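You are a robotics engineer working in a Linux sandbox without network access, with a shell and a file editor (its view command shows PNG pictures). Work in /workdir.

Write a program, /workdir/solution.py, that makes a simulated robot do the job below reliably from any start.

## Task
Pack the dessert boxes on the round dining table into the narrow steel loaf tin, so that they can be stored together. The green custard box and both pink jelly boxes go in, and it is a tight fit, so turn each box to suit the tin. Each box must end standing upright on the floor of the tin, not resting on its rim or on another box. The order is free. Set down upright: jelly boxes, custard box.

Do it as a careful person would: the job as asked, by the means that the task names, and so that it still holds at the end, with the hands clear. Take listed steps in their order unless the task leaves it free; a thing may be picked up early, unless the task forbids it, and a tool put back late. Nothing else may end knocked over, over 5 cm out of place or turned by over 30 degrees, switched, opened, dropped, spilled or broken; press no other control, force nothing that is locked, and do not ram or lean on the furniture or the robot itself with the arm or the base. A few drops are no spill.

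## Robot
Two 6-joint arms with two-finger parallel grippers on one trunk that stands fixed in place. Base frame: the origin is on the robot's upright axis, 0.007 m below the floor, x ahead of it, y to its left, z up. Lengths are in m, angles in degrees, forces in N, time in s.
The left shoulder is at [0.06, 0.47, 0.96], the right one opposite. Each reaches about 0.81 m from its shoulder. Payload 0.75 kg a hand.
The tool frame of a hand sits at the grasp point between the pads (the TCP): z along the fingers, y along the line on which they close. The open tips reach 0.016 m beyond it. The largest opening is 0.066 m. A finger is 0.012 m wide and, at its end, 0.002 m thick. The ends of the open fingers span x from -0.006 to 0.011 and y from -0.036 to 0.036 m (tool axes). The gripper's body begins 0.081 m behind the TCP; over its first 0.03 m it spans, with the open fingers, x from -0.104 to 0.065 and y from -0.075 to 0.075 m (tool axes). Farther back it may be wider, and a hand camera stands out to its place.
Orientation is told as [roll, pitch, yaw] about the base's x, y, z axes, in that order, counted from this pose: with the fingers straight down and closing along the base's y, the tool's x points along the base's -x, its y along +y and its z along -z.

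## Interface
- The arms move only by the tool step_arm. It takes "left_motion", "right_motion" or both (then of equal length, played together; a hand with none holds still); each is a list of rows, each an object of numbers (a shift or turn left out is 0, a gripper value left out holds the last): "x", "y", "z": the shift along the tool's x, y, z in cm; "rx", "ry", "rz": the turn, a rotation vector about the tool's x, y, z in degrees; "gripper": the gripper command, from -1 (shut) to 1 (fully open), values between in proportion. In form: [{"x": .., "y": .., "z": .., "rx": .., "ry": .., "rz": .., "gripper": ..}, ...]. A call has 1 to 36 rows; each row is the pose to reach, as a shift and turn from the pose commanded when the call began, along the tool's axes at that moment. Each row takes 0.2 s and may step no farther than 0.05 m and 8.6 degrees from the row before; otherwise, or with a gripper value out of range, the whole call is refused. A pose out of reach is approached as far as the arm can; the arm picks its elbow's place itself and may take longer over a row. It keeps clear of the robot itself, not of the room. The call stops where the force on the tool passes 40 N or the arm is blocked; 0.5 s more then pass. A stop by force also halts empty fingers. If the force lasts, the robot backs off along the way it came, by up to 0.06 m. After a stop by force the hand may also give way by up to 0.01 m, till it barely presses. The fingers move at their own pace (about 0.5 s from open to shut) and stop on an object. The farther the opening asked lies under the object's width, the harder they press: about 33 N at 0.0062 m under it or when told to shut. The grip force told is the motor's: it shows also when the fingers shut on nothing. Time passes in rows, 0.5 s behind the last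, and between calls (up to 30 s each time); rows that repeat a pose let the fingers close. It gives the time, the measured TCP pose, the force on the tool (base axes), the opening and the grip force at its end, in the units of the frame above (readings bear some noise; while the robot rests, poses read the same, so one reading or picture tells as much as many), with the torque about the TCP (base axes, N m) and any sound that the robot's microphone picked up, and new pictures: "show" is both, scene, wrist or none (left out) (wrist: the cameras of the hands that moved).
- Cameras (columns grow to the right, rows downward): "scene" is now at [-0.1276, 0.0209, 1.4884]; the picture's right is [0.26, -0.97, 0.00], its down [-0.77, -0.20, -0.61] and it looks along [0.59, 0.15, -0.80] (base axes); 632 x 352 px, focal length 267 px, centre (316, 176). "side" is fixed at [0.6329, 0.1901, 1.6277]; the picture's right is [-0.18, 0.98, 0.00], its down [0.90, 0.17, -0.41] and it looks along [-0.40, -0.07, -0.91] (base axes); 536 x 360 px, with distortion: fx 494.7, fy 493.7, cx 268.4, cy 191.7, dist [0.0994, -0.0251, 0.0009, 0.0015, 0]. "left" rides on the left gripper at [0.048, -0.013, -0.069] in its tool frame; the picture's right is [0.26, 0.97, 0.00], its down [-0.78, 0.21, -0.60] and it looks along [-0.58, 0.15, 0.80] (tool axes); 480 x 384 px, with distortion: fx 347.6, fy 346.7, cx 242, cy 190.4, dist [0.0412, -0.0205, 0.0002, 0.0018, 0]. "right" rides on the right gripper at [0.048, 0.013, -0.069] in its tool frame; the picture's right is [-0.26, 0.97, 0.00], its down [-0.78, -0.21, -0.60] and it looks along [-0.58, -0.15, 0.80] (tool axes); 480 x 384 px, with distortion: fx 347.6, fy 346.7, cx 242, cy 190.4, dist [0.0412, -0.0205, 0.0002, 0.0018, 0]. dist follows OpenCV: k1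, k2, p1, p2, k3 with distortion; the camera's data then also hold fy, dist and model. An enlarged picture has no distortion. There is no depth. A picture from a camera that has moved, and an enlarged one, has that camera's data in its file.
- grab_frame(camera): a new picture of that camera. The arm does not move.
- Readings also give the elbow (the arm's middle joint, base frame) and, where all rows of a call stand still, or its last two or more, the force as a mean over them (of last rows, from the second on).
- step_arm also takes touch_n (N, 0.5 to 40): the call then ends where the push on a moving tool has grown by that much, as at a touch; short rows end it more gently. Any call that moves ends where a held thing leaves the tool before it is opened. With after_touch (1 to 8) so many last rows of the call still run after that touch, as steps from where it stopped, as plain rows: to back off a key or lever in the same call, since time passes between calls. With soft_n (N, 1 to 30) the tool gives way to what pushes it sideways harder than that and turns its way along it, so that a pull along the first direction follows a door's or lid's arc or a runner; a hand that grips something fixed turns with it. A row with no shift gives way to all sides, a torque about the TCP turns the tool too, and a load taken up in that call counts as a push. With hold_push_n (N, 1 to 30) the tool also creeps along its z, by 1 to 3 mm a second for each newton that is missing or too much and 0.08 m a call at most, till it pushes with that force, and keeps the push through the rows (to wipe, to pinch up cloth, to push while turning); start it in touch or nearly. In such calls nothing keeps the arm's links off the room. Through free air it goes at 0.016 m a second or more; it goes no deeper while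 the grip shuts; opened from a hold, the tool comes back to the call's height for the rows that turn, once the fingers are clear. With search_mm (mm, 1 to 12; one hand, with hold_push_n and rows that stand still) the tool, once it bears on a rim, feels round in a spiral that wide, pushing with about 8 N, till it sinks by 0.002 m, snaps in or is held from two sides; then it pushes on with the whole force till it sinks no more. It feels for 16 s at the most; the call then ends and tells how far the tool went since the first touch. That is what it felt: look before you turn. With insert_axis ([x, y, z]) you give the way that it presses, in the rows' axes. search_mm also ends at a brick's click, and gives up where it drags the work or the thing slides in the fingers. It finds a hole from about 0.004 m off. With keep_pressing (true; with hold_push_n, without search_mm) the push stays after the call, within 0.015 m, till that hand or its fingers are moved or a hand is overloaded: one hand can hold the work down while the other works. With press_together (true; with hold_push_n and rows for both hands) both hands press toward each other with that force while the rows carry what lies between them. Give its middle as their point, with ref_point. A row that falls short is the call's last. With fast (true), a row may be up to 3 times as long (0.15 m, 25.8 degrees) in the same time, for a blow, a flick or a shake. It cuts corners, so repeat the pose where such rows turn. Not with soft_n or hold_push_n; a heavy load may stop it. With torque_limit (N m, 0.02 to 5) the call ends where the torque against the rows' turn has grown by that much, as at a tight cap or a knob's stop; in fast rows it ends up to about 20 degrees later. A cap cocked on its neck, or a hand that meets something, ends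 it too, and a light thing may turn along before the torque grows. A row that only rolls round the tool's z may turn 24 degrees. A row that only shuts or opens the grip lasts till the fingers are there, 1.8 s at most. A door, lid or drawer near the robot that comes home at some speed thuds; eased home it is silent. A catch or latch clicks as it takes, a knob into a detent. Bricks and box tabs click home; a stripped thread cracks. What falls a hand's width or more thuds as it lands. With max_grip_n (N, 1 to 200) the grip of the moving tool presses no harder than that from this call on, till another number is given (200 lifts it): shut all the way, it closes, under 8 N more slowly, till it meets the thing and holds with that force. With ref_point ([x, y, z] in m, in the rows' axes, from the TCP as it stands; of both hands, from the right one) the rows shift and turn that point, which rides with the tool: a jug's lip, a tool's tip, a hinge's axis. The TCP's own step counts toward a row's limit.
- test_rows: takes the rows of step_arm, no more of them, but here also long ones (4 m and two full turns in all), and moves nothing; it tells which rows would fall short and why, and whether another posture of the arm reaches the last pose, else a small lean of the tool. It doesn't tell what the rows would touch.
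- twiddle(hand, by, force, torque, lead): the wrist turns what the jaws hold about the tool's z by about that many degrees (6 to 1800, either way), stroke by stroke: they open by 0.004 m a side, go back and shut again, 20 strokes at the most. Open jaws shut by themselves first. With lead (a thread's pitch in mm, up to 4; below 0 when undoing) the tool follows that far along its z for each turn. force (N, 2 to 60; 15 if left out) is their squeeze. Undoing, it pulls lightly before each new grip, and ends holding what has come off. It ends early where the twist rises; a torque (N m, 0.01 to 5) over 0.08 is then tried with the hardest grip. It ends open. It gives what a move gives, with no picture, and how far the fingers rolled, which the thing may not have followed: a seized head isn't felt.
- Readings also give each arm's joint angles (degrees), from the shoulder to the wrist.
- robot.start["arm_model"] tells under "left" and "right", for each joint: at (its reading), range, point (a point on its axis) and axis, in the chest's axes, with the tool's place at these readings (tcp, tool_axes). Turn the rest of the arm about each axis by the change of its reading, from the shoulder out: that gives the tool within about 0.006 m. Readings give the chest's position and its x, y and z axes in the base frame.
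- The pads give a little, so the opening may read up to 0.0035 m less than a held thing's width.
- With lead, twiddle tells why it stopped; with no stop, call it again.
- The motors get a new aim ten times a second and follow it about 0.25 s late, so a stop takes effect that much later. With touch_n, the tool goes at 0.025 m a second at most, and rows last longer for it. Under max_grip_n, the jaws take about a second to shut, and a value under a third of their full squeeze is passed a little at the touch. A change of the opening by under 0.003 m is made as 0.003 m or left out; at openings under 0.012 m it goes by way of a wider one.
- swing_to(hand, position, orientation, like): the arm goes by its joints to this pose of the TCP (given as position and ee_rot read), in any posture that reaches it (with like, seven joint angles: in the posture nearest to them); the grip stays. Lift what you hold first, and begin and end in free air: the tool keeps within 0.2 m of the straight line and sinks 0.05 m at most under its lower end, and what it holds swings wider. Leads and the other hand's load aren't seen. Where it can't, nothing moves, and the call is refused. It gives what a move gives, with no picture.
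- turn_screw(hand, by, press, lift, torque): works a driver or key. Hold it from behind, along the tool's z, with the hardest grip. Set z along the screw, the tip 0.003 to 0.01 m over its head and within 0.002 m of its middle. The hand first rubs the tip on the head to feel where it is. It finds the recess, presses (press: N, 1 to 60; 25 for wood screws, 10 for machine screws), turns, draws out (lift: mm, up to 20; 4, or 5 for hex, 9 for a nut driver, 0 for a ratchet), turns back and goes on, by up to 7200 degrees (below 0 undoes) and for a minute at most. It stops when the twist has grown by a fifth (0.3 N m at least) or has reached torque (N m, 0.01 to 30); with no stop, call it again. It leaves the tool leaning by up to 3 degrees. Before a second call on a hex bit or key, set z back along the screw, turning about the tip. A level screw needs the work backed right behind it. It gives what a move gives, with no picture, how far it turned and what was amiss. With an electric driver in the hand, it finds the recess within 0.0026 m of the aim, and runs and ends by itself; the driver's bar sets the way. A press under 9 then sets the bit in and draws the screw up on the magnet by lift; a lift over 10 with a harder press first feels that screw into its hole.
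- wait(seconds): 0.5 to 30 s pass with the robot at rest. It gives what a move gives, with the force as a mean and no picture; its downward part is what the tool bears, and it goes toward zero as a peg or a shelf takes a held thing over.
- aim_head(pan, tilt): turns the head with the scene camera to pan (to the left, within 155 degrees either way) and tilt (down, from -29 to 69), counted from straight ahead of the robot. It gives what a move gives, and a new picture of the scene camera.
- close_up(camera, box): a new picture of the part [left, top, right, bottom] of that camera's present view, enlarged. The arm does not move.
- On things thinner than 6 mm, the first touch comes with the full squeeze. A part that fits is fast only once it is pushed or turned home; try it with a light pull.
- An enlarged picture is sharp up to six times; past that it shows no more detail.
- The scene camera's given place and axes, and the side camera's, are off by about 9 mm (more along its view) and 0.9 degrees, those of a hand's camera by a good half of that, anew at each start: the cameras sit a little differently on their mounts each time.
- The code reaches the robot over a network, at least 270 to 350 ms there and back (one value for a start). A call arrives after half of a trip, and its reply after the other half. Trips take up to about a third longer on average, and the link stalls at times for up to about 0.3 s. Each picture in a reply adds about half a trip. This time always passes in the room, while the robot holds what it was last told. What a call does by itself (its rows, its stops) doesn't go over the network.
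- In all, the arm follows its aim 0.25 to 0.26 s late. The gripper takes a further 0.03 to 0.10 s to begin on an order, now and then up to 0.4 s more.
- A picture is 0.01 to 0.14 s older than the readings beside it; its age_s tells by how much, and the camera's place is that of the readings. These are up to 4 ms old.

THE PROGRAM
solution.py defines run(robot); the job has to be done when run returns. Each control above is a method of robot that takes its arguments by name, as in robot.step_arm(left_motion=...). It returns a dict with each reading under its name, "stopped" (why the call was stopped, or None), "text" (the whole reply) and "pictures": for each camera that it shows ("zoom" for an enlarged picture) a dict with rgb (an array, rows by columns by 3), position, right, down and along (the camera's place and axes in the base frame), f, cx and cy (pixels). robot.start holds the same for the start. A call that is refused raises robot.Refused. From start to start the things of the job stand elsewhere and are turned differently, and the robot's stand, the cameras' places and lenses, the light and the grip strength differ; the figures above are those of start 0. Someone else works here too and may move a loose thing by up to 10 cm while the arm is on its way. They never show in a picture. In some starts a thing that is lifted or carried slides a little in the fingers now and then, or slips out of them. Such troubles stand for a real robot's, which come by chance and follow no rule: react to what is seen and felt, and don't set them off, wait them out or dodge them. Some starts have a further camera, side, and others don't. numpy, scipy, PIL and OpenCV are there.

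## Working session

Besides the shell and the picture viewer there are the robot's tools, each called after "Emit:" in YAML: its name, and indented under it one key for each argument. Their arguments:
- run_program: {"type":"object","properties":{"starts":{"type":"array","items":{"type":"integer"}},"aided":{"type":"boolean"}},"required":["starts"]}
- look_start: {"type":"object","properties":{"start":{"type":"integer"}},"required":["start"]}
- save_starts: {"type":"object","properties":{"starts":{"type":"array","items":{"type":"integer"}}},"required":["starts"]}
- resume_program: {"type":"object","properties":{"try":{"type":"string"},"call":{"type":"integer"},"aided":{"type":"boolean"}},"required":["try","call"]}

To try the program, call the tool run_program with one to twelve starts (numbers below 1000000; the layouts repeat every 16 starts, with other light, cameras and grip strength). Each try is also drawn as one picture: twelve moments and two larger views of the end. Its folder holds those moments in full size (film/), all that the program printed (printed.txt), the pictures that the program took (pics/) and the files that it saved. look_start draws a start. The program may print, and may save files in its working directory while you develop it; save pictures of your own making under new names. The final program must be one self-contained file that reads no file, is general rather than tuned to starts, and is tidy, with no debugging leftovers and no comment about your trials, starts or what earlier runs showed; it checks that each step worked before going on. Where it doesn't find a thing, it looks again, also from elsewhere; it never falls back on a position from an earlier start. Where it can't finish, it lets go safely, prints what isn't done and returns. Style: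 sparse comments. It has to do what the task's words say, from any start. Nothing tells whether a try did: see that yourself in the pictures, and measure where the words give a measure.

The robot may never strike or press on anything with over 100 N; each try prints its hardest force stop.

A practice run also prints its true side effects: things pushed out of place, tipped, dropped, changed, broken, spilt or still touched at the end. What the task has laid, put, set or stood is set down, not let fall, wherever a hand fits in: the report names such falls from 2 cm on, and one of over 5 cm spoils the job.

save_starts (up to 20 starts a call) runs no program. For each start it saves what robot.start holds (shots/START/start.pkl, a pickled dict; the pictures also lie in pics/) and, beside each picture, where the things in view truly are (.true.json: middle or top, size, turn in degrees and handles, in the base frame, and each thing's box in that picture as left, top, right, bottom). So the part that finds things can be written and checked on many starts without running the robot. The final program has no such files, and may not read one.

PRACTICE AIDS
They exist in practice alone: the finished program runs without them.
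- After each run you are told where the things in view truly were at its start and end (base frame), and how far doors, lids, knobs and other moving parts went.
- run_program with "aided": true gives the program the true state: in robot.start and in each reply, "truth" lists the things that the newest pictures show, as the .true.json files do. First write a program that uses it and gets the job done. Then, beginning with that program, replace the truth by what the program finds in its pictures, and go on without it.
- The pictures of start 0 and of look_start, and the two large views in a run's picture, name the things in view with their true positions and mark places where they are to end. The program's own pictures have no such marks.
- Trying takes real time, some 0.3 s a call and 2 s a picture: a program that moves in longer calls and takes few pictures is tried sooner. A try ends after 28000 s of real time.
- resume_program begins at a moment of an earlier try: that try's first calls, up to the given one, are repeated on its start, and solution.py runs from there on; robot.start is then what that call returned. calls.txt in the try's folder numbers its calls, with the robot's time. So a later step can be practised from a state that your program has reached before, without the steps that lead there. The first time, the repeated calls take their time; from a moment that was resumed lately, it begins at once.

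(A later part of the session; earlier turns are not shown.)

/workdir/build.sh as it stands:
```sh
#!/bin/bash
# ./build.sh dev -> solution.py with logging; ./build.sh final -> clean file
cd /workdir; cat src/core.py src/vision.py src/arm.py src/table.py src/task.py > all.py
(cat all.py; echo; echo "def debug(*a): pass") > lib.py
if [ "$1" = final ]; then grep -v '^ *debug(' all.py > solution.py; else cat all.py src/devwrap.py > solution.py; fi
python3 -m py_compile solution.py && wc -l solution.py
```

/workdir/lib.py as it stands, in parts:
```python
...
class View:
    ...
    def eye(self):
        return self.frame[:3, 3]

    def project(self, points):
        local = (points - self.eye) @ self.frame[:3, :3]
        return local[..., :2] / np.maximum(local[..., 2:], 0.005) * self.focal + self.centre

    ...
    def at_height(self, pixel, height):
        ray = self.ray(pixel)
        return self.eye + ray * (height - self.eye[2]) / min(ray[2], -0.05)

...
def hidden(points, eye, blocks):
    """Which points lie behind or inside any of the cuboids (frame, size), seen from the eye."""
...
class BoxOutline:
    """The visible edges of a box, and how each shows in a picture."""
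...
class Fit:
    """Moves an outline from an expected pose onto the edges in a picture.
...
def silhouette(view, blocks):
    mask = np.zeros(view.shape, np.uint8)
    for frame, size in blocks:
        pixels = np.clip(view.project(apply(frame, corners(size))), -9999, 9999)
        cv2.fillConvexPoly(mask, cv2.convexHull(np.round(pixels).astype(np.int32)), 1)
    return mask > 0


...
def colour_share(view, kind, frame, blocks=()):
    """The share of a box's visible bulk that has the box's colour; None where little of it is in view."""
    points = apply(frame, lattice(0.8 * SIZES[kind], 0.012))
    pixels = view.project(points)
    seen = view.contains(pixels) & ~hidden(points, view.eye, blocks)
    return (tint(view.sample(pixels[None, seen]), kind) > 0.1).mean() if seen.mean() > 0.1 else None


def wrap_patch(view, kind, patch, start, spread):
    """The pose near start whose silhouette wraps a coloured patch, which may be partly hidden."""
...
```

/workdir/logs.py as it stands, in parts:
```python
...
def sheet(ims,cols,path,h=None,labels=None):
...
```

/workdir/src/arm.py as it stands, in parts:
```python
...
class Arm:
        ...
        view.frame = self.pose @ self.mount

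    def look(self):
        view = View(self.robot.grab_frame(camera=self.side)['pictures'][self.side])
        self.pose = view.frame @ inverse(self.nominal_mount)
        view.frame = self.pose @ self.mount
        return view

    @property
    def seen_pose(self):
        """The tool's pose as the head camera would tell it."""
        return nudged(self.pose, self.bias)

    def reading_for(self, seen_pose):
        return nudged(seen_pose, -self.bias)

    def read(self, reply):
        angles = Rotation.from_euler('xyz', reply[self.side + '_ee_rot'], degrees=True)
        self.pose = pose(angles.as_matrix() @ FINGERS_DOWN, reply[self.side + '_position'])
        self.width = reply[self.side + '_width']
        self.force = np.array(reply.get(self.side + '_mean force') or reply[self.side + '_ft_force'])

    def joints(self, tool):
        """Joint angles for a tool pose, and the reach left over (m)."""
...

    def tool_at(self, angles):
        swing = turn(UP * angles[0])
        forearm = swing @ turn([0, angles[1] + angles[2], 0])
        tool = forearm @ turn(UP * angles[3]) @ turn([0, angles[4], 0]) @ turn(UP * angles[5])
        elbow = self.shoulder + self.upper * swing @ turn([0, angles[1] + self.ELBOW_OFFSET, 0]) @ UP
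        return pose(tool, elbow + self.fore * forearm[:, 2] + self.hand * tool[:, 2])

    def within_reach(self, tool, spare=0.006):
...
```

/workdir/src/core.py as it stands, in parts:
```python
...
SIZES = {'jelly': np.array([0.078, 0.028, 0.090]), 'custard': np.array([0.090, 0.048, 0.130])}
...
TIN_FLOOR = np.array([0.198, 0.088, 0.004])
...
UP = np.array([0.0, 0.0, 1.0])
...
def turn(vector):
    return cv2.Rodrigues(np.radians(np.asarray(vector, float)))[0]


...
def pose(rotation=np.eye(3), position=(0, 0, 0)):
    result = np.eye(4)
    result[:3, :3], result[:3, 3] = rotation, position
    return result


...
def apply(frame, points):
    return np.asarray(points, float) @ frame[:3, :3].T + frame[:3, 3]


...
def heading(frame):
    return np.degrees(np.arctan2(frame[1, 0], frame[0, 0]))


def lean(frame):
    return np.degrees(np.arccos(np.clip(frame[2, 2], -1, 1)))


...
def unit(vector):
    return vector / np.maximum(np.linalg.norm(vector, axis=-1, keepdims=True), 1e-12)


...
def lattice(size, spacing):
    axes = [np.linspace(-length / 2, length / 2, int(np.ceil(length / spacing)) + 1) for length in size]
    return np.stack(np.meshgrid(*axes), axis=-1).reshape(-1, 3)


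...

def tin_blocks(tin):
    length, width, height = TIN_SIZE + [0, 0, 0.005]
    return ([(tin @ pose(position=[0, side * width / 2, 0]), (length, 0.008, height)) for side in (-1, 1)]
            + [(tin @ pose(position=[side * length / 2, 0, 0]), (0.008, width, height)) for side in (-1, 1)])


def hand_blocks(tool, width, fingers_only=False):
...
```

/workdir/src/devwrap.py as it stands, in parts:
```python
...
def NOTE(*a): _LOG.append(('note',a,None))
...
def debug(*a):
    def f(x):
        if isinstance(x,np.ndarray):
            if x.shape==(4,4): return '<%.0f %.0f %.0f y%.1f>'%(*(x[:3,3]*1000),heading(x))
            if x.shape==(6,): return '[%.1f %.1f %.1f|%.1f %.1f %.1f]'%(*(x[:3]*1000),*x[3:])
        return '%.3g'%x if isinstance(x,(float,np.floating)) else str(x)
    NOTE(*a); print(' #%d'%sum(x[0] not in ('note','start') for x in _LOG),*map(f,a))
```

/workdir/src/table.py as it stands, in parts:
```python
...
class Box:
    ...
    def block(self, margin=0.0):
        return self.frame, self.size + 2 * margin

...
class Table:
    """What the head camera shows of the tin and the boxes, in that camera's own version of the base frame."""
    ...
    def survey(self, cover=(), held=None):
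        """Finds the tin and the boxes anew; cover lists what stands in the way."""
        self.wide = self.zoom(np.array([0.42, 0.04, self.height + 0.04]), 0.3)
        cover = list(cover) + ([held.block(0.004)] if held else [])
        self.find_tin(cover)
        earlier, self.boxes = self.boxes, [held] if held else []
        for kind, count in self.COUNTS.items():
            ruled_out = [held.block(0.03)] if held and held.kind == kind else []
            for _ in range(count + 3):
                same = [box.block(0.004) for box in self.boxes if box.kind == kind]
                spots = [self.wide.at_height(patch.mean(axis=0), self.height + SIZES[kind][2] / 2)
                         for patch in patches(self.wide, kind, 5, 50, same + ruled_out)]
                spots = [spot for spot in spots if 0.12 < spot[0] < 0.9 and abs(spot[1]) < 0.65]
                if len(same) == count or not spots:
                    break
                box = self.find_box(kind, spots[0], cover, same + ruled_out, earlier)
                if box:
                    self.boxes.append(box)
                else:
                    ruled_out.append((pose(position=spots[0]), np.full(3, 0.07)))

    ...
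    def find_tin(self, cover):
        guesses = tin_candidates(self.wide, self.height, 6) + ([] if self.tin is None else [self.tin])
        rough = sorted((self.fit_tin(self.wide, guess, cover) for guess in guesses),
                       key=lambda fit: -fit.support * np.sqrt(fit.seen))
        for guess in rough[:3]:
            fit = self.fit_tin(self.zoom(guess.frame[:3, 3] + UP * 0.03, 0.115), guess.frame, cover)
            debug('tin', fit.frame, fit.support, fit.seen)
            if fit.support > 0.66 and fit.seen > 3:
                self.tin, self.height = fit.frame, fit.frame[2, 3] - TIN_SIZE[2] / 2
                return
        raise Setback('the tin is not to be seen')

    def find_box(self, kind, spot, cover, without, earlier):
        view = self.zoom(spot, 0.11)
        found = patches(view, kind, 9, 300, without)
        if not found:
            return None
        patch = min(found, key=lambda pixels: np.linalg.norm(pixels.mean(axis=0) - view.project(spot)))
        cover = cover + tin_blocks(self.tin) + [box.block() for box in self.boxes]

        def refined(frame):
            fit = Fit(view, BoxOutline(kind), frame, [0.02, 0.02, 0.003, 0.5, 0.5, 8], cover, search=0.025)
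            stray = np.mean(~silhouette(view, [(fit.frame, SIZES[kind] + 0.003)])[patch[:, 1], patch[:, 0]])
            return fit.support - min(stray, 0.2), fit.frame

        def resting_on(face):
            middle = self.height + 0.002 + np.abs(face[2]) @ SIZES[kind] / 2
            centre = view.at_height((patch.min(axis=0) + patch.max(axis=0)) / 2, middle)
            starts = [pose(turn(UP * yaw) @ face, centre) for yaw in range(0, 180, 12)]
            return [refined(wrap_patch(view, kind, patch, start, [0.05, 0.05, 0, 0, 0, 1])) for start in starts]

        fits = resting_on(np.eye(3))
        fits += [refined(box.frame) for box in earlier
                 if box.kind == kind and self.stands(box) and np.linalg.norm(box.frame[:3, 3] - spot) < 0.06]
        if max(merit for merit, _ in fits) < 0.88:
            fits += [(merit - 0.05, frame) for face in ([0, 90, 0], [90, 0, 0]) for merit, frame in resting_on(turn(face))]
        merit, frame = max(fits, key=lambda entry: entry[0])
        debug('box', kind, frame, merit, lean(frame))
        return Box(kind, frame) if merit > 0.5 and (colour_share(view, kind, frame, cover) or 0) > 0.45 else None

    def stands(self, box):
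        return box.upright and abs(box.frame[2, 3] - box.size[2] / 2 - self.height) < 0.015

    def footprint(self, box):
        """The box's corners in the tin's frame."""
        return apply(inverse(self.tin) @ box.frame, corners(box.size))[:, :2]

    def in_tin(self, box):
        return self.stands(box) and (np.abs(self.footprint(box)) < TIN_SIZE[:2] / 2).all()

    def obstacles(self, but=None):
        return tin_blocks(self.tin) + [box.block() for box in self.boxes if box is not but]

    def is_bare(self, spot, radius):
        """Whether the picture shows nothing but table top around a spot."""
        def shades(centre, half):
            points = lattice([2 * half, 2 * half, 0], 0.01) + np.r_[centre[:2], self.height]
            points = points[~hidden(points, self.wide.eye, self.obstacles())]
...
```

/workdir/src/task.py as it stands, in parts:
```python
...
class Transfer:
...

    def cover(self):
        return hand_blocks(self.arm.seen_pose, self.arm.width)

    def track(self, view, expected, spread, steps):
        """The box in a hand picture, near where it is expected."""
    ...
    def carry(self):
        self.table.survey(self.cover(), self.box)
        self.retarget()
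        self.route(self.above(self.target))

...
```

View /tmp/a.png

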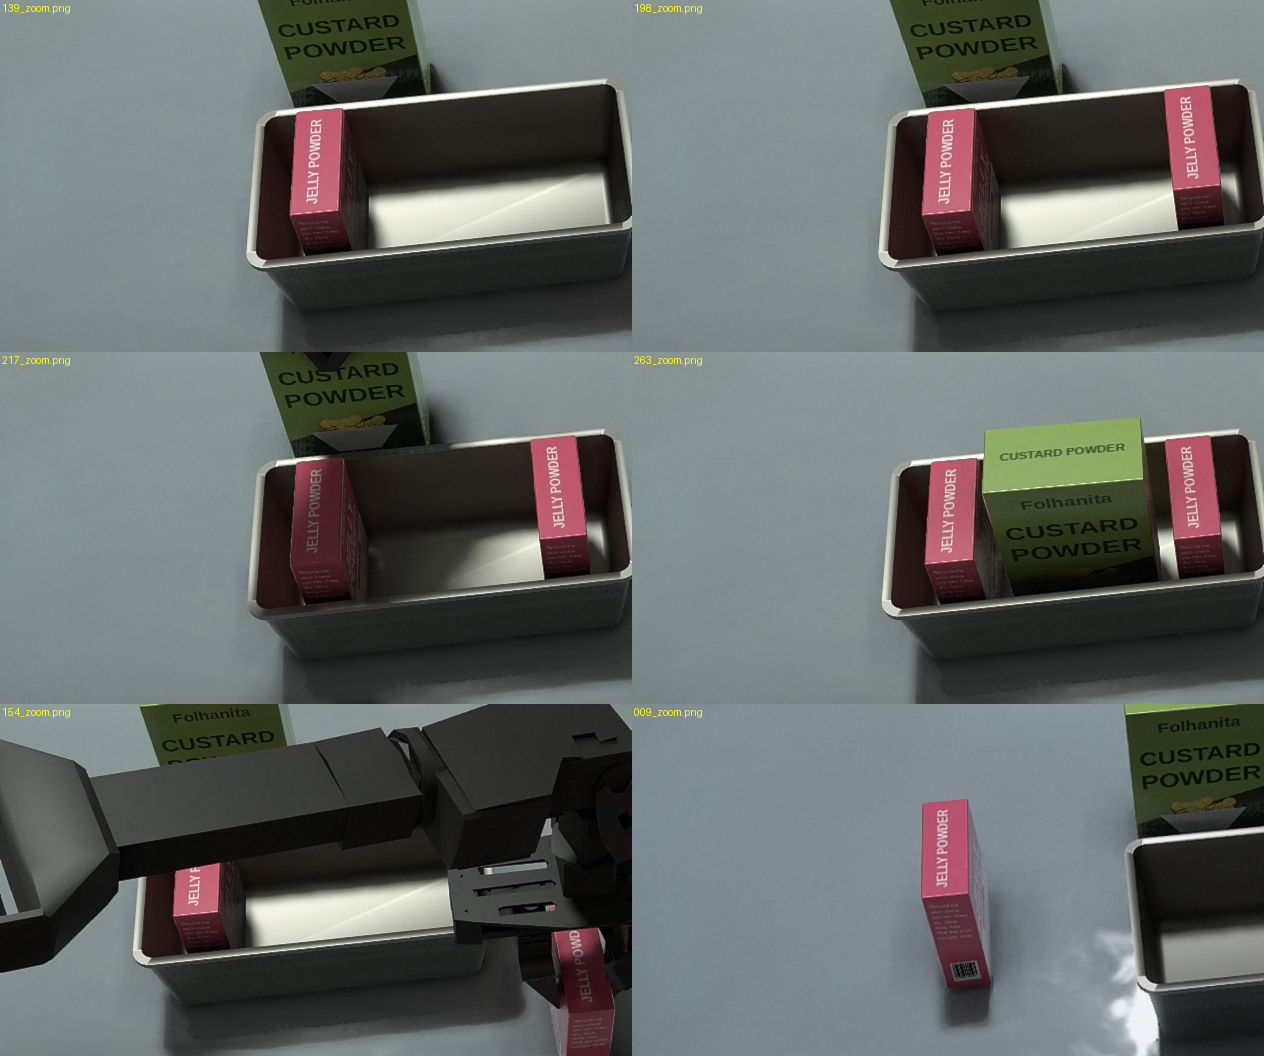

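```bash
cd /workdir && cp -r src src_v1 && python3 - <<'E'
import re
def sub(path, old, new):
    s=open(path).read(); assert s.count(old)==1,(path,old,s.count(old)); open(path,'w').write(s.replace(old,new))
sub('src/core.py','''def tin_blocks(tin):''','''def rod(start, end, thickness):
    way = unit(end - start)
    side = unit(np.cross(UP + [1e-6, 0, 0], way))
    frame = pose(np.column_stack([way, side, np.cross(way, side)]), (start + end) / 2)
    return frame, np.array([np.linalg.norm(end - start), 0, 0]) + thickness


def tin_blocks(tin):''')
sub('src/arm.py','''    def tool_at(self, angles):
        swing = turn(UP * angles[0])
        forearm = swing @ turn([0, angles[1] + angles[2], 0])
        tool = forearm @ turn(UP * angles[3]) @ turn([0, angles[4], 0]) @ turn(UP * angles[5])
        elbow = self.shoulder + self.upper * swing @ turn([0, angles[1] + self.ELBOW_OFFSET, 0]) @ UP
        return pose(tool, elbow + self.fore * forearm[:, 2] + self.hand * tool[:, 2])
''','''    def elbow_at(self, angles):
        return self.shoulder + self.upper * turn(UP * angles[0]) @ turn([0, angles[1] + self.ELBOW_OFFSET, 0]) @ UP

    def tool_at(self, angles):
        forearm = turn(UP * angles[0]) @ turn([0, angles[1] + angles[2], 0])
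        tool = forearm @ turn(UP * angles[3]) @ turn([0, angles[4], 0]) @ turn(UP * angles[5])
        return pose(tool, self.elbow_at(angles) + self.fore * forearm[:, 2] + self.hand * tool[:, 2])

    def blocks(self):
        """Cuboids around the arm and its hand, where the head camera sees them."""
        tool = self.seen_pose
        elbow, wrist = self.elbow_at(self.joints(tool)[0]), apply(tool, UP * -self.hand)
        return hand_blocks(tool, self.width) + [rod(self.shoulder, elbow, 0.09), rod(elbow, wrist, 0.05)]
''')
s=open('src/task.py').read()
s=s.replace('''    def cover(self):
        return hand_blocks(self.arm.seen_pose, self.arm.width)

''','').replace('self.table.survey(self.cover(), self.box)','self.table.survey(self.arm.blocks(), self.box)').replace('self.cover()','arm.blocks()')
open('src/task.py','w').write(s)
sub('src/table.py','''        earlier, self.boxes = self.boxes, [held] if held else []
''','''        earlier = self.boxes
        self.boxes = [box for box in earlier if box is held or hidden(box.lid(), self.wide.eye, cover).mean() > 0.5]
''')
sub('src/table.py','''    @property
    def upright(self):''','''    def lid(self):
        return apply(self.frame, lattice(self.size * [1, 1, 0], 0.01) + UP * self.size[2] / 2)

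    @property
    def upright(self):''')
sub('src/table.py','fit.support > 0.66 and fit.seen > 3','fit.support > 0.66 and fit.seen > 2.5')
s=open('src/table.py').read()
a=s.index("        patch = min(found"); b=s.index("    def stands(")
s=s[:a]+'''        patch = min(found, key=lambda pixels: np.linalg.norm(pixels.mean(axis=0) - view.project(spot)))
        light = view.rgb[patch[:, 1], patch[:, 0]].max(axis=1)
        light /= np.percentile(light, 95)
        # The dim part of the patch may be the box's reflection in the tin.
        sure, top = patch[light > 0.55], patch[light > 0.75]
        cover = cover + tin_blocks(self.tin) + [box.block() for box in self.boxes]

        def refined(frame):
            fit = Fit(view, BoxOutline(kind), frame, [0.02, 0.02, 0.003, 0.5, 0.5, 8], cover, search=0.025)
            stray = np.mean(~silhouette(view, [(fit.frame, SIZES[kind] + 0.003)])[sure[:, 1], sure[:, 0]])
            return fit.support - min(stray, 0.2), fit.frame

        def resting_on(face):
            half = np.abs(face[2]) @ SIZES[kind] / 2
            middle = self.height + 0.002 + half
            centre = view.at_height((patch.min(axis=0) + patch.max(axis=0)) / 2, middle)
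            under_top = view.at_height((top.min(axis=0) + top.max(axis=0)) / 2, middle + half) - UP * half
            turns = [turn(UP * yaw) @ face for yaw in range(0, 180, 12)]
            return ([refined(wrap_patch(view, kind, patch, pose(turned, centre), [0.05, 0.05, 0, 0, 0, 1]))
                     for turned in turns]
                    + [refined(pose(self.tin[:3, :3] @ turn(UP * yaw) @ face, under_top)) for yaw in (0, 90)])

        fits = resting_on(np.eye(3))
        fits += [refined(box.frame) for box in earlier
                 if box.kind == kind and self.stands(box) and np.linalg.norm(box.frame[:3, 3] - spot) < 0.06]
        if max(merit for merit, _ in fits) < 0.85:
            fits += [(merit - 0.1, frame) for face in ([0, 90, 0], [90, 0, 0]) for merit, frame in resting_on(turn(face))]
        merit, frame = max(fits, key=lambda entry: entry[0])
        debug('box', kind, frame, merit, lean(frame))
        if merit < 0.5 or (colour_share(view, kind, frame, cover) or 0) < 0.45:
            return None
        return self.grounded(Box(kind, frame), view)

    def grounded(self, box, view):
        """Levels a standing box and slides it along the line of sight onto what it stands on."""
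        if self.stands(box):
            middle = self.height + self.in_tin(box) * TIN_FLOOR[2] + box.size[2] / 2
            box.frame = pose(turn(UP * heading(box.frame)), view.at_height(view.project(box.frame[:3, 3]), middle))
        return box

'''+s[b:]
open('src/table.py','w').write(s)
open('src/devwrap.py','a').write('''
_fb=Table.find_box
def _find_box(s,kind,spot,cover,without,earlier):
    r=_fb(s,kind,spot,cover,without,earlier)
    NOTE('find_box',dict(kind=kind,spot=spot,cover=cover,without=without,earlier=[(b.kind,b.frame) for b in earlier],boxes=[(b.kind,b.frame) for b in s.boxes],tin=s.tin,height=s.height,result=r and r.frame))
    return r
Table.find_box=_find_box
_bf=best_fit
def best_fit(view,outline,expected,spread,starts,**o):
    r=_bf(view,outline,expected,spread,starts,**o)
    NOTE('best_fit',dict(frame=view.frame,kind=outline.kind,expected=expected,spread=spread,starts=starts,options=o,result=r.frame,support=r.support))
    return r
''')
E
./build.sh dev
```

```text
1215 solution.py
```

Emit:
run_program:
  starts: [34,35,36,37,38,39,40,41,42,43,44,45]
  aided: true

```text
start 34: the program ran to its end; ended at 257 s after 174 calls; force stops 0; side effects: none; picture: runs/006_start34/film.png
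truly, at the start (base frame, m): jelly powder box middle [0.43, 0.245, 0.799], turned -3.0 degrees; loaf tin top [0.367, 0.028, 0.758], turned -3.0 degrees; jelly powder box middle [0.404, -0.194, 0.799], turned -3.0 degrees; custard powder box middle [0.5, 0.081, 0.819], turned -93.0 degrees; loaf tin middle [0.367, 0.028, 0.789], turned -3.0 degrees; kitchen timer dial middle [0.655, -0.189, 0.802], turned to 0.0 degrees (shut 0.0, open 355.0); kitchen timer middle [0.655, -0.189, 0.771], turned -93.0 degrees
truly, at the end (base frame, m): jelly powder box middle [0.37, 0.102, 0.803], turned -2.0 degrees; loaf tin top [0.367, 0.028, 0.758], turned -3.0 degrees; jelly powder box middle [0.362, -0.044, 0.803], turned -4.0 degrees; custard powder box middle [0.365, 0.028, 0.823], turned -94.0 degrees
truly, parts that move: kitchen timer dial turns from 0 (shut) to 355 (open) degrees: 0 at the start, 0 to 0 on the way, 0 at the end
All three boxes stand in the tin.
cpu 52

start 35: the program ran to its end; ended at 156 s after 91 calls; force stops 0; side effects: none; picture: runs/006_start35/film.png
truly, at the start (base frame, m): jelly powder box middle [0.425, 0.253, 0.79], turned 0.0 degrees; loaf tin top [0.375, 0.033, 0.749], turned 0.0 degrees; jelly powder box middle [0.424, -0.187, 0.79], turned 0.0 degrees; custard powder box middle [0.505, 0.092, 0.81], turned -90.0 degrees; loaf tin middle [0.375, 0.033, 0.78], turned 0.0 degrees; kitchen timer dial middle [0.674, -0.168, 0.793], turned to 0.0 degrees (shut 0.0, open 355.0); kitchen timer middle [0.674, -0.168, 0.762], turned -90.0 degrees
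truly, at the end (base frame, m): jelly powder box middle [0.425, 0.253, 0.79], turned 0.0 degrees; loaf tin top [0.375, 0.033, 0.749], turned 0.0 degrees; jelly powder box middle [0.424, -0.187, 0.79], turned 0.0 degrees; custard powder box middle [0.379, 0.029, 0.814], turned -92.0 degrees
truly, parts that move: kitchen timer dial turns from 0 (shut) to 355 (open) degrees: 0 at the start, 0 to 0 on the way, 0 at the end
Not done: 2 jelly box(es) not standing in the tin.
cpu 62

start 36: the program ran to its end; ended at 568 s after 391 calls; force stops 0; side effects: none; picture: runs/006_start36/film.png
truly, at the start (base frame, m): jelly powder box middle [0.351, 0.318, 0.795], turned 5.0 degrees; loaf tin top [0.32, 0.095, 0.754], turned 5.0 degrees; jelly powder box middle [0.388, -0.12, 0.795], turned 5.0 degrees; custard powder box middle [0.444, 0.165, 0.815], turned -85.0 degrees; loaf tin middle [0.32, 0.095, 0.785], turned 5.0 degrees; kitchen timer dial middle [0.635, -0.08, 0.798], turned to 0.0 degrees (shut 0.0, open 355.0); kitchen timer middle [0.635, -0.08, 0.768], turned -85.0 degrees; round dining table middle [0.619, 0.12, 0.373], turned -85.0 degrees
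truly, at the end (base frame, m): jelly powder box middle [0.312, 0.163, 0.799], turned 1.0 degrees; loaf tin top [0.32, 0.094, 0.754], turned 5.0 degrees; jelly powder box middle [0.327, 0.022, 0.799], turned 3.0 degrees; custard powder box middle [0.318, 0.093, 0.819], turned -85.0 degrees
truly, parts that move: kitchen timer dial turns from 0 (shut) to 355 (open) degrees: 0 at the start, 0 to 0 on the way, 0 at the end
Looking again: the jelly box could not be lined up with its place
Looking again: the jelly box could not be lined up with its place
!! 206 ['stopped in row 7 (left hand): the held thing left the tool; the commanded pose is now the measured one']
Looking again: stopped in row 7 (left hand): the held thing left the tool; the commanded pose is now the measured one
All three boxes stand in the tin.
cpu 108

start 37: the program ran to its end; ended at 629 s after 442 calls; force stops 0; side effects: none; picture: runs/006_start37/film.png
truly, at the start (base frame, m): jelly powder box middle [0.468, 0.339, 0.795], turned 4.0 degrees; loaf tin top [0.432, 0.117, 0.754], turned 4.0 degrees; jelly powder box middle [0.496, -0.1, 0.795], turned 4.0 degrees; custard powder box middle [0.558, 0.185, 0.815], turned -86.0 degrees; loaf tin middle [0.432, 0.117, 0.785], turned 4.0 degrees
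truly, at the end (base frame, m): jelly powder box middle [0.426, 0.19, 0.799], turned 4.0 degrees; loaf tin top [0.432, 0.117, 0.754], turned 4.0 degrees; jelly powder box middle [0.285, 0.003, 0.795], turned 4.0 degrees; custard powder box middle [0.558, 0.185, 0.815], turned -86.0 degrees
truly, parts that move: kitchen timer dial turns from 0 (shut) to 355 (open) degrees: 0 at the start, 0 to 0 on the way, 0 at the end
!! 87 ['stopped in row 6 (right hand): the held thing left the tool; the commanded pose is now the measured one']
Looking again: stopped in row 6 (right hand): the held thing left the tool; the commanded pose is now the measured one
Looking again: the tin is not to be seen
Looking again: the tin is not to be seen
Looking again: the tin is not to be seen
Looking again: the tin is not to be seen
Looking again: the tin is not to be seen
Looking again: the tin is not to be seen
Looking again: the tin is not to be seen
Looking again: the tin is not to be seen
Looking again: the tin is not to be seen
Looking again: the tin is not to be seen
Looking again: the tin is not to be seen
Looking again: the tin is not to be seen
Looking again: the tin is not to be seen
Not done: 1 custard box(es) not standing in the tin.
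Not done: 1 jelly box(es) not standing in the tin.
cpu 130

start 38: the program ran to its end; ended at 323 s after 228 calls; force stops 0; side effects: none; picture: runs/006_start38/film.png
truly, at the start (base frame, m): jelly powder box middle [0.408, 0.224, 0.798], turned 4.0 degrees; loaf tin top [0.374, 0.001, 0.757], turned 4.0 degrees; jelly powder box middle [0.439, -0.215, 0.798], turned 4.0 degrees; custard powder box middle [0.499, 0.07, 0.818], turned -86.0 degrees; loaf tin middle [0.374, 0.001, 0.788], turned 4.0 degrees; kitchen timer dial middle [0.687, -0.178, 0.801], turned to 0.0 degrees (shut 0.0, open 355.0)
truly, at the end (base frame, m): jelly powder box middle [0.365, 0.069, 0.802], turned -3.0 degrees; loaf tin top [0.371, 0.0, 0.757], turned 3.0 degrees; jelly powder box middle [0.372, -0.072, 0.802], turned 2.0 degrees; custard powder box middle [0.37, -0.005, 0.822], turned -86.0 degrees
truly, parts that move: kitchen timer dial turns from 0 (shut) to 355 (open) degrees: 0 at the start, 0 to 0 on the way, 0 at the end
All three boxes stand in the tin.
cpu 63

start 39: the program ran to its end; ended at 240 s after 174 calls; force stops 0; side effects: none; picture: runs/006_start39/film.png
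truly, at the start (base frame, m): jelly powder box middle [0.375, 0.33, 0.798], turned 2.0 degrees; loaf tin top [0.333, 0.108, 0.757], turned 2.0 degrees; jelly powder box middle [0.391, -0.11, 0.798], turned 2.0 degrees; custard powder box middle [0.461, 0.173, 0.818], turned -88.0 degrees; loaf tin middle [0.333, 0.108, 0.788], turned 2.0 degrees; kitchen timer dial middle [0.64, -0.081, 0.801], turned to 0.0 degrees (shut 0.0, open 355.0); kitchen timer middle [0.64, -0.081, 0.77], turned -88.0 degrees; round dining table middle [0.633, 0.119, 0.376], turned -88.0 degrees
truly, at the end (base frame, m): jelly powder box middle [0.33, 0.183, 0.802], turned 3.0 degrees; loaf tin top [0.333, 0.108, 0.757], turned 2.0 degrees; jelly powder box middle [0.335, 0.036, 0.802], turned 1.0 degrees; custard powder box middle [0.33, 0.112, 0.822], turned -88.0 degrees
truly, parts that move: kitchen timer dial turns from 0 (shut) to 355 (open) degrees: 0 at the start, 0 to 0 on the way, 0 at the end
All three boxes stand in the tin.
cpu 42

start 40: the program ran to its end; ended at 828 s after 511 calls; force stops 0; side effects: none; picture: runs/006_start40/film.png
truly, at the start (base frame, m): jelly powder box middle [0.473, 0.319, 0.79], turned 4.0 degrees; loaf tin top [0.439, 0.096, 0.749], turned 4.0 degrees; jelly powder box middle [0.505, -0.119, 0.79], turned 4.0 degrees; custard powder box middle [0.564, 0.166, 0.81], turned -86.0 degrees; loaf tin middle [0.439, 0.096, 0.78], turned 4.0 degrees
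truly, at the end (base frame, m): jelly powder box middle [0.429, 0.164, 0.794], turned 0.0 degrees; loaf tin top [0.439, 0.096, 0.749], turned 4.0 degrees; jelly powder box middle [0.315, -0.023, 0.79], turned 4.0 degrees; custard powder box middle [0.564, 0.166, 0.81], turned -86.0 degrees
truly, parts that move: kitchen timer dial turns from 0 (shut) to 355 (open) degrees: 0 at the start, 0 to 0 on the way, 0 at the end
Looking again: the tin is not to be seen
Looking again: the tin is not to be seen
Looking again: the tin is not to be seen
Looking again: the tin is not to be seen
Looking again: the tin is not to be seen
Looking again: the tin is not to be seen
Looking again: the tin is not to be seen
Looking again: the tin is not to be seen
Looking again: the tin is not to be seen
Looking again: the tin is not to be seen
Looking again: the tin is not to be seen
Looking again: the tin is not to be seen
Looking again: the tin is not to be seen
Not done: 1 custard box(es) not standing in the tin.
Not done: 1 jelly box(es) not standing in the tin.
cpu 150

start 41: the program ran to its end; ended at 349 s after 253 calls; force stops 1, the hardest at 40 N; side effects: none; picture: runs/006_start41/film.png
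truly, at the start (base frame, m): jelly powder box middle [0.447, 0.289, 0.79], turned -2.0 degrees; loaf tin top [0.388, 0.072, 0.749], turned -2.0 degrees; jelly powder box middle [0.429, -0.15, 0.79], turned -2.0 degrees; custard powder box middle [0.52, 0.126, 0.81], turned -92.0 degrees; loaf tin middle [0.388, 0.072, 0.78], turned -2.0 degrees; kitchen timer dial middle [0.679, -0.141, 0.793], turned to 0.0 degrees (shut 0.0, open 355.0); kitchen timer middle [0.679, -0.141, 0.762], turned -92.0 degrees
truly, at the end (base frame, m): jelly powder box middle [0.394, 0.143, 0.794], turned -1.0 degrees; loaf tin top [0.388, 0.071, 0.749], turned -2.0 degrees; jelly powder box middle [0.383, -0.004, 0.794], turned -2.0 degrees; custard powder box middle [0.387, 0.07, 0.814], turned -91.0 degrees
truly, parts that move: kitchen timer dial turns from 0 (shut) to 355 (open) degrees: 0 at the start, 0 to 0 on the way, 0 at the end
!! 97 ['stopped in row 2 (right hand): the force on the tool passed its limit at 40 N (the readings are from after the stop); the commanded pose is now the measured one']
Looking again: stopped in row 2 (right hand): the force on the tool passed its limit at 40 N (the readings are from after the stop); the commanded pose is now the measured one
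All three boxes stand in the tin.
cpu 52

start 42: the program ran to its end; ended at 358 s after 249 calls; force stops 0; side effects: none; picture: runs/006_start42/film.png
truly, at the start (base frame, m): jelly powder box middle [0.381, 0.262, 0.785], turned 0.0 degrees; loaf tin top [0.331, 0.042, 0.744], turned 0.0 degrees; jelly powder box middle [0.381, -0.178, 0.785], turned 0.0 degrees; custard powder box middle [0.461, 0.102, 0.805], turned -90.0 degrees; loaf tin middle [0.331, 0.042, 0.775], turned 0.0 degrees; kitchen timer dial middle [0.631, -0.158, 0.788], turned to 0.0 degrees (shut 0.0, open 355.0); kitchen timer middle [0.631, -0.158, 0.757], turned -90.0 degrees
truly, at the end (base frame, m): jelly powder box middle [0.328, 0.113, 0.789], turned -3.0 degrees; loaf tin top [0.331, 0.042, 0.744], turned 0.0 degrees; jelly powder box middle [0.332, -0.031, 0.789], turned 0.0 degrees; custard powder box middle [0.33, 0.043, 0.809], turned -90.0 degrees
truly, parts that move: kitchen timer dial turns from 0 (shut) to 355 (open) degrees: 0 at the start, 0 to 0 on the way, 0 at the end
All three boxes stand in the tin.
cpu 55

start 43: the program ran to its end; ended at 747 s after 490 calls; force stops 0; side effects: none; picture: runs/006_start43/film.png
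truly, at the start (base frame, m): jelly powder box middle [0.414, 0.326, 0.8], turned 4.0 degrees; loaf tin top [0.379, 0.103, 0.759], turned 4.0 degrees; jelly powder box middle [0.444, -0.113, 0.8], turned 4.0 degrees; custard powder box middle [0.505, 0.172, 0.82], turned -86.0 degrees; loaf tin middle [0.379, 0.103, 0.79], turned 4.0 degrees; kitchen timer dial middle [0.692, -0.077, 0.803], turned to 0.0 degrees (shut 0.0, open 355.0); kitchen timer middle [0.692, -0.077, 0.772], turned -86.0 degrees
truly, at the end (base frame, m): jelly powder box middle [0.374, 0.175, 0.804], turned 4.0 degrees; loaf tin top [0.379, 0.103, 0.759], turned 4.0 degrees; jelly powder box middle [0.219, 0.004, 0.8], turned 3.0 degrees; custard powder box middle [0.505, 0.172, 0.82], turned -86.0 degrees
truly, parts that move: kitchen timer dial turns from 0 (shut) to 355 (open) degrees: 0 at the start, 0 to 0 on the way, 0 at the end
Looking again: the jelly box could not be lined up with its place
Looking again: the jelly box is not between the fingers
Looking again: the tin is not to be seen
Looking again: the jelly box is not between the fingers
Looking again: the jelly box is not between the fingers
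Looking again: the jelly box is not between the fingers
Looking again: the jelly box is not between the fingers
Looking again: the jelly box is not between the fingers
Looking again: the jelly box is not between the fingers
Looking again: the jelly box is not between the fingers
Looking again: the jelly box is not between the fingers
Looking again: the jelly box is not between the fingers
Looking again: the tin is not to be seen
Not done: 1 custard box(es) not standing in the tin.
Not done: 1 jelly box(es) not standing in the tin.
cpu 171

start 44: the program ran to its end; ended at 192 s after 93 calls; force stops 0; side effects: none; picture: runs/006_start44/film.png
truly, at the start (base frame, m): jelly powder box middle [0.365, 0.293, 0.786], turned 5.0 degrees; loaf tin top [0.336, 0.07, 0.745], turned 5.0 degrees; jelly powder box middle [0.407, -0.145, 0.786], turned 5.0 degrees; custard powder box middle [0.46, 0.142, 0.806], turned -85.0 degrees; loaf tin middle [0.336, 0.07, 0.776], turned 5.0 degrees; round dining table middle [0.635, 0.098, 0.364], turned -85.0 degrees
truly, at the end (base frame, m): jelly powder box middle [0.365, 0.293, 0.786], turned 5.0 degrees; loaf tin top [0.337, 0.07, 0.745], turned 5.0 degrees; jelly powder box middle [0.407, -0.145, 0.786], turned 5.0 degrees; custard powder box middle [0.336, 0.07, 0.81], turned -85.0 degrees
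truly, parts that move: kitchen timer dial turns from 0 (shut) to 355 (open) degrees: 0 at the start, 0 to 0 on the way, 0 at the end
Not done: 2 jelly box(es) not standing in the tin.
cpu 91

start 45: the program ran to its end; ended at 732 s after 453 calls; force stops 0; side effects: none; picture: runs/006_start45/film.png
truly, at the start (base frame, m): jelly powder box middle [0.423, 0.349, 0.797], turned 5.0 degrees; loaf tin top [0.39, 0.126, 0.756], turned 5.0 degrees; jelly powder box middle [0.457, -0.09, 0.797], turned 5.0 degrees; custard powder box middle [0.515, 0.196, 0.817], turned -85.0 degrees; loaf tin middle [0.39, 0.126, 0.787], turned 5.0 degrees; kitchen timer dial middle [0.705, -0.05, 0.8], turned to 0.0 degrees (shut 0.0, open 355.0); kitchen timer middle [0.705, -0.05, 0.769], turned -85.0 degrees; round dining table middle [0.689, 0.149, 0.375], turned -85.0 degrees
truly, at the end (base frame, m): jelly powder box middle [0.381, 0.201, 0.801], turned 7.0 degrees; loaf tin top [0.39, 0.126, 0.756], turned 5.0 degrees; jelly powder box middle [0.256, -0.023, 0.797], turned 6.0 degrees; custard powder box middle [0.515, 0.196, 0.817], turned -85.0 degrees
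truly, parts that move: kitchen timer dial turns from 0 (shut) to 355 (open) degrees: 0 at the start, 0 to 0 on the way, 0 at the end
Looking again: the tin is not to be seen
Looking again: the tin is not to be seen
Looking again: the tin is not to be seen
Looking again: the tin is not to be seen
Looking again: the tin is not to be seen
Looking again: the tin is not to be seen
Looking again: the tin is not to be seen
Looking again: the tin is not to be seen
Looking again: the tin is not to be seen
Looking again: the tin is not to be seen
Looking again: the tin is not to be seen
Looking again: the tin is not to be seen
Looking again: the tin is not to be seen
Not done: 1 custard box(es) not standing in the tin.
Not done: 1 jelly box(es) not standing in the tin.
cpu 190
```

```bash
cd /workdir && head -8 runs/006_start35/dbg.txt; head -8 runs/006_start44/dbg.txt; grep -B4 -m1 "not to be seen" runs/006_start40/dbg.txt;  cat > pic.py <<'E'
import sys,pickle
from logs import *
# pic.py out cols run:call ...
ims=[];labs=[];C={}
for a in sys.argv[3:]:
    run,calls=a.split(':')
    if run not in C: C[run]=[x for x in pickle.load(open(f'runs/{run}/log.pkl','rb')) if x[0]!='note']
    for c in calls.split(','):
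        for cam,p in C[run][int(c)][2]['pictures'].items(): ims.append(p['rgb']);labs.append(f'{run} #{c} {cam}')
sheet(ims,int(sys.argv[2]),sys.argv[1],h=300,labels=labs)
E
```

```text
 #5 tin <374 44 780 y90.3> 1 8
 #6 box custard <506 106 809 y93.9> 0.921 0.0899
 #7 box jelly <425 -177 790 y180.0> 0.658 0.335
 #8 box jelly <423 264 789 y-179.3> 0.665 0.446
 #9 box jelly <423 265 789 y0.6> 0.666 0.273
 #9 PLAN custard 2.09 left 0 -15 0.018 0 <374 44 814 y90.3>
 #11 sight [-2.6 -21.4 1.4|-1.3 0.2 -1.1] 1 4
 #14 approach 0.053 [0.5 1.7 -0.2|-0.2 -0.1 0.2] 1 3.58
 #5 tin <327 65 792 y95.0> 1 8
 #6 box custard <453 137 821 y95.1> 0.862 0.172
 #7 box jelly <358 289 803 y5.4> 0.663 0.157
 #8 box jelly <396 -151 802 y-175.2> 0.67 0.117
 #9 box jelly <396 -151 802 y4.9> 0.668 0.116
 #9 PLAN custard 0.776 left 180 -5 0.018 0 <327 65 826 y95.0>
 #11 sight [4.2 20.9 -19.2|3.9 2.3 -2.7] 0.924 6.42
 #13 approach 0.053 [3.4 -2.5 1.5|0.0 -0.2 -0.1] 0.886 4.71
 #150 tin <233 -462 771 y92.9> 0.455 8
 #151 tin <422 95 771 y95.1> 1 1.17
 #152 tin <463 52 771 y126.5> 0.691 1.17
 #155 up [-0.8 1.6 -52.6|1.0 0.5 -0.0]
Looking again: the tin is not to be seen
```

```bash
cd /workdir && python3 pic.py /tmp/a.png 3 006_start35:4,7,8 006_start44:4,7,8 006_start40:149,151 
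```

```text
(no output)
```

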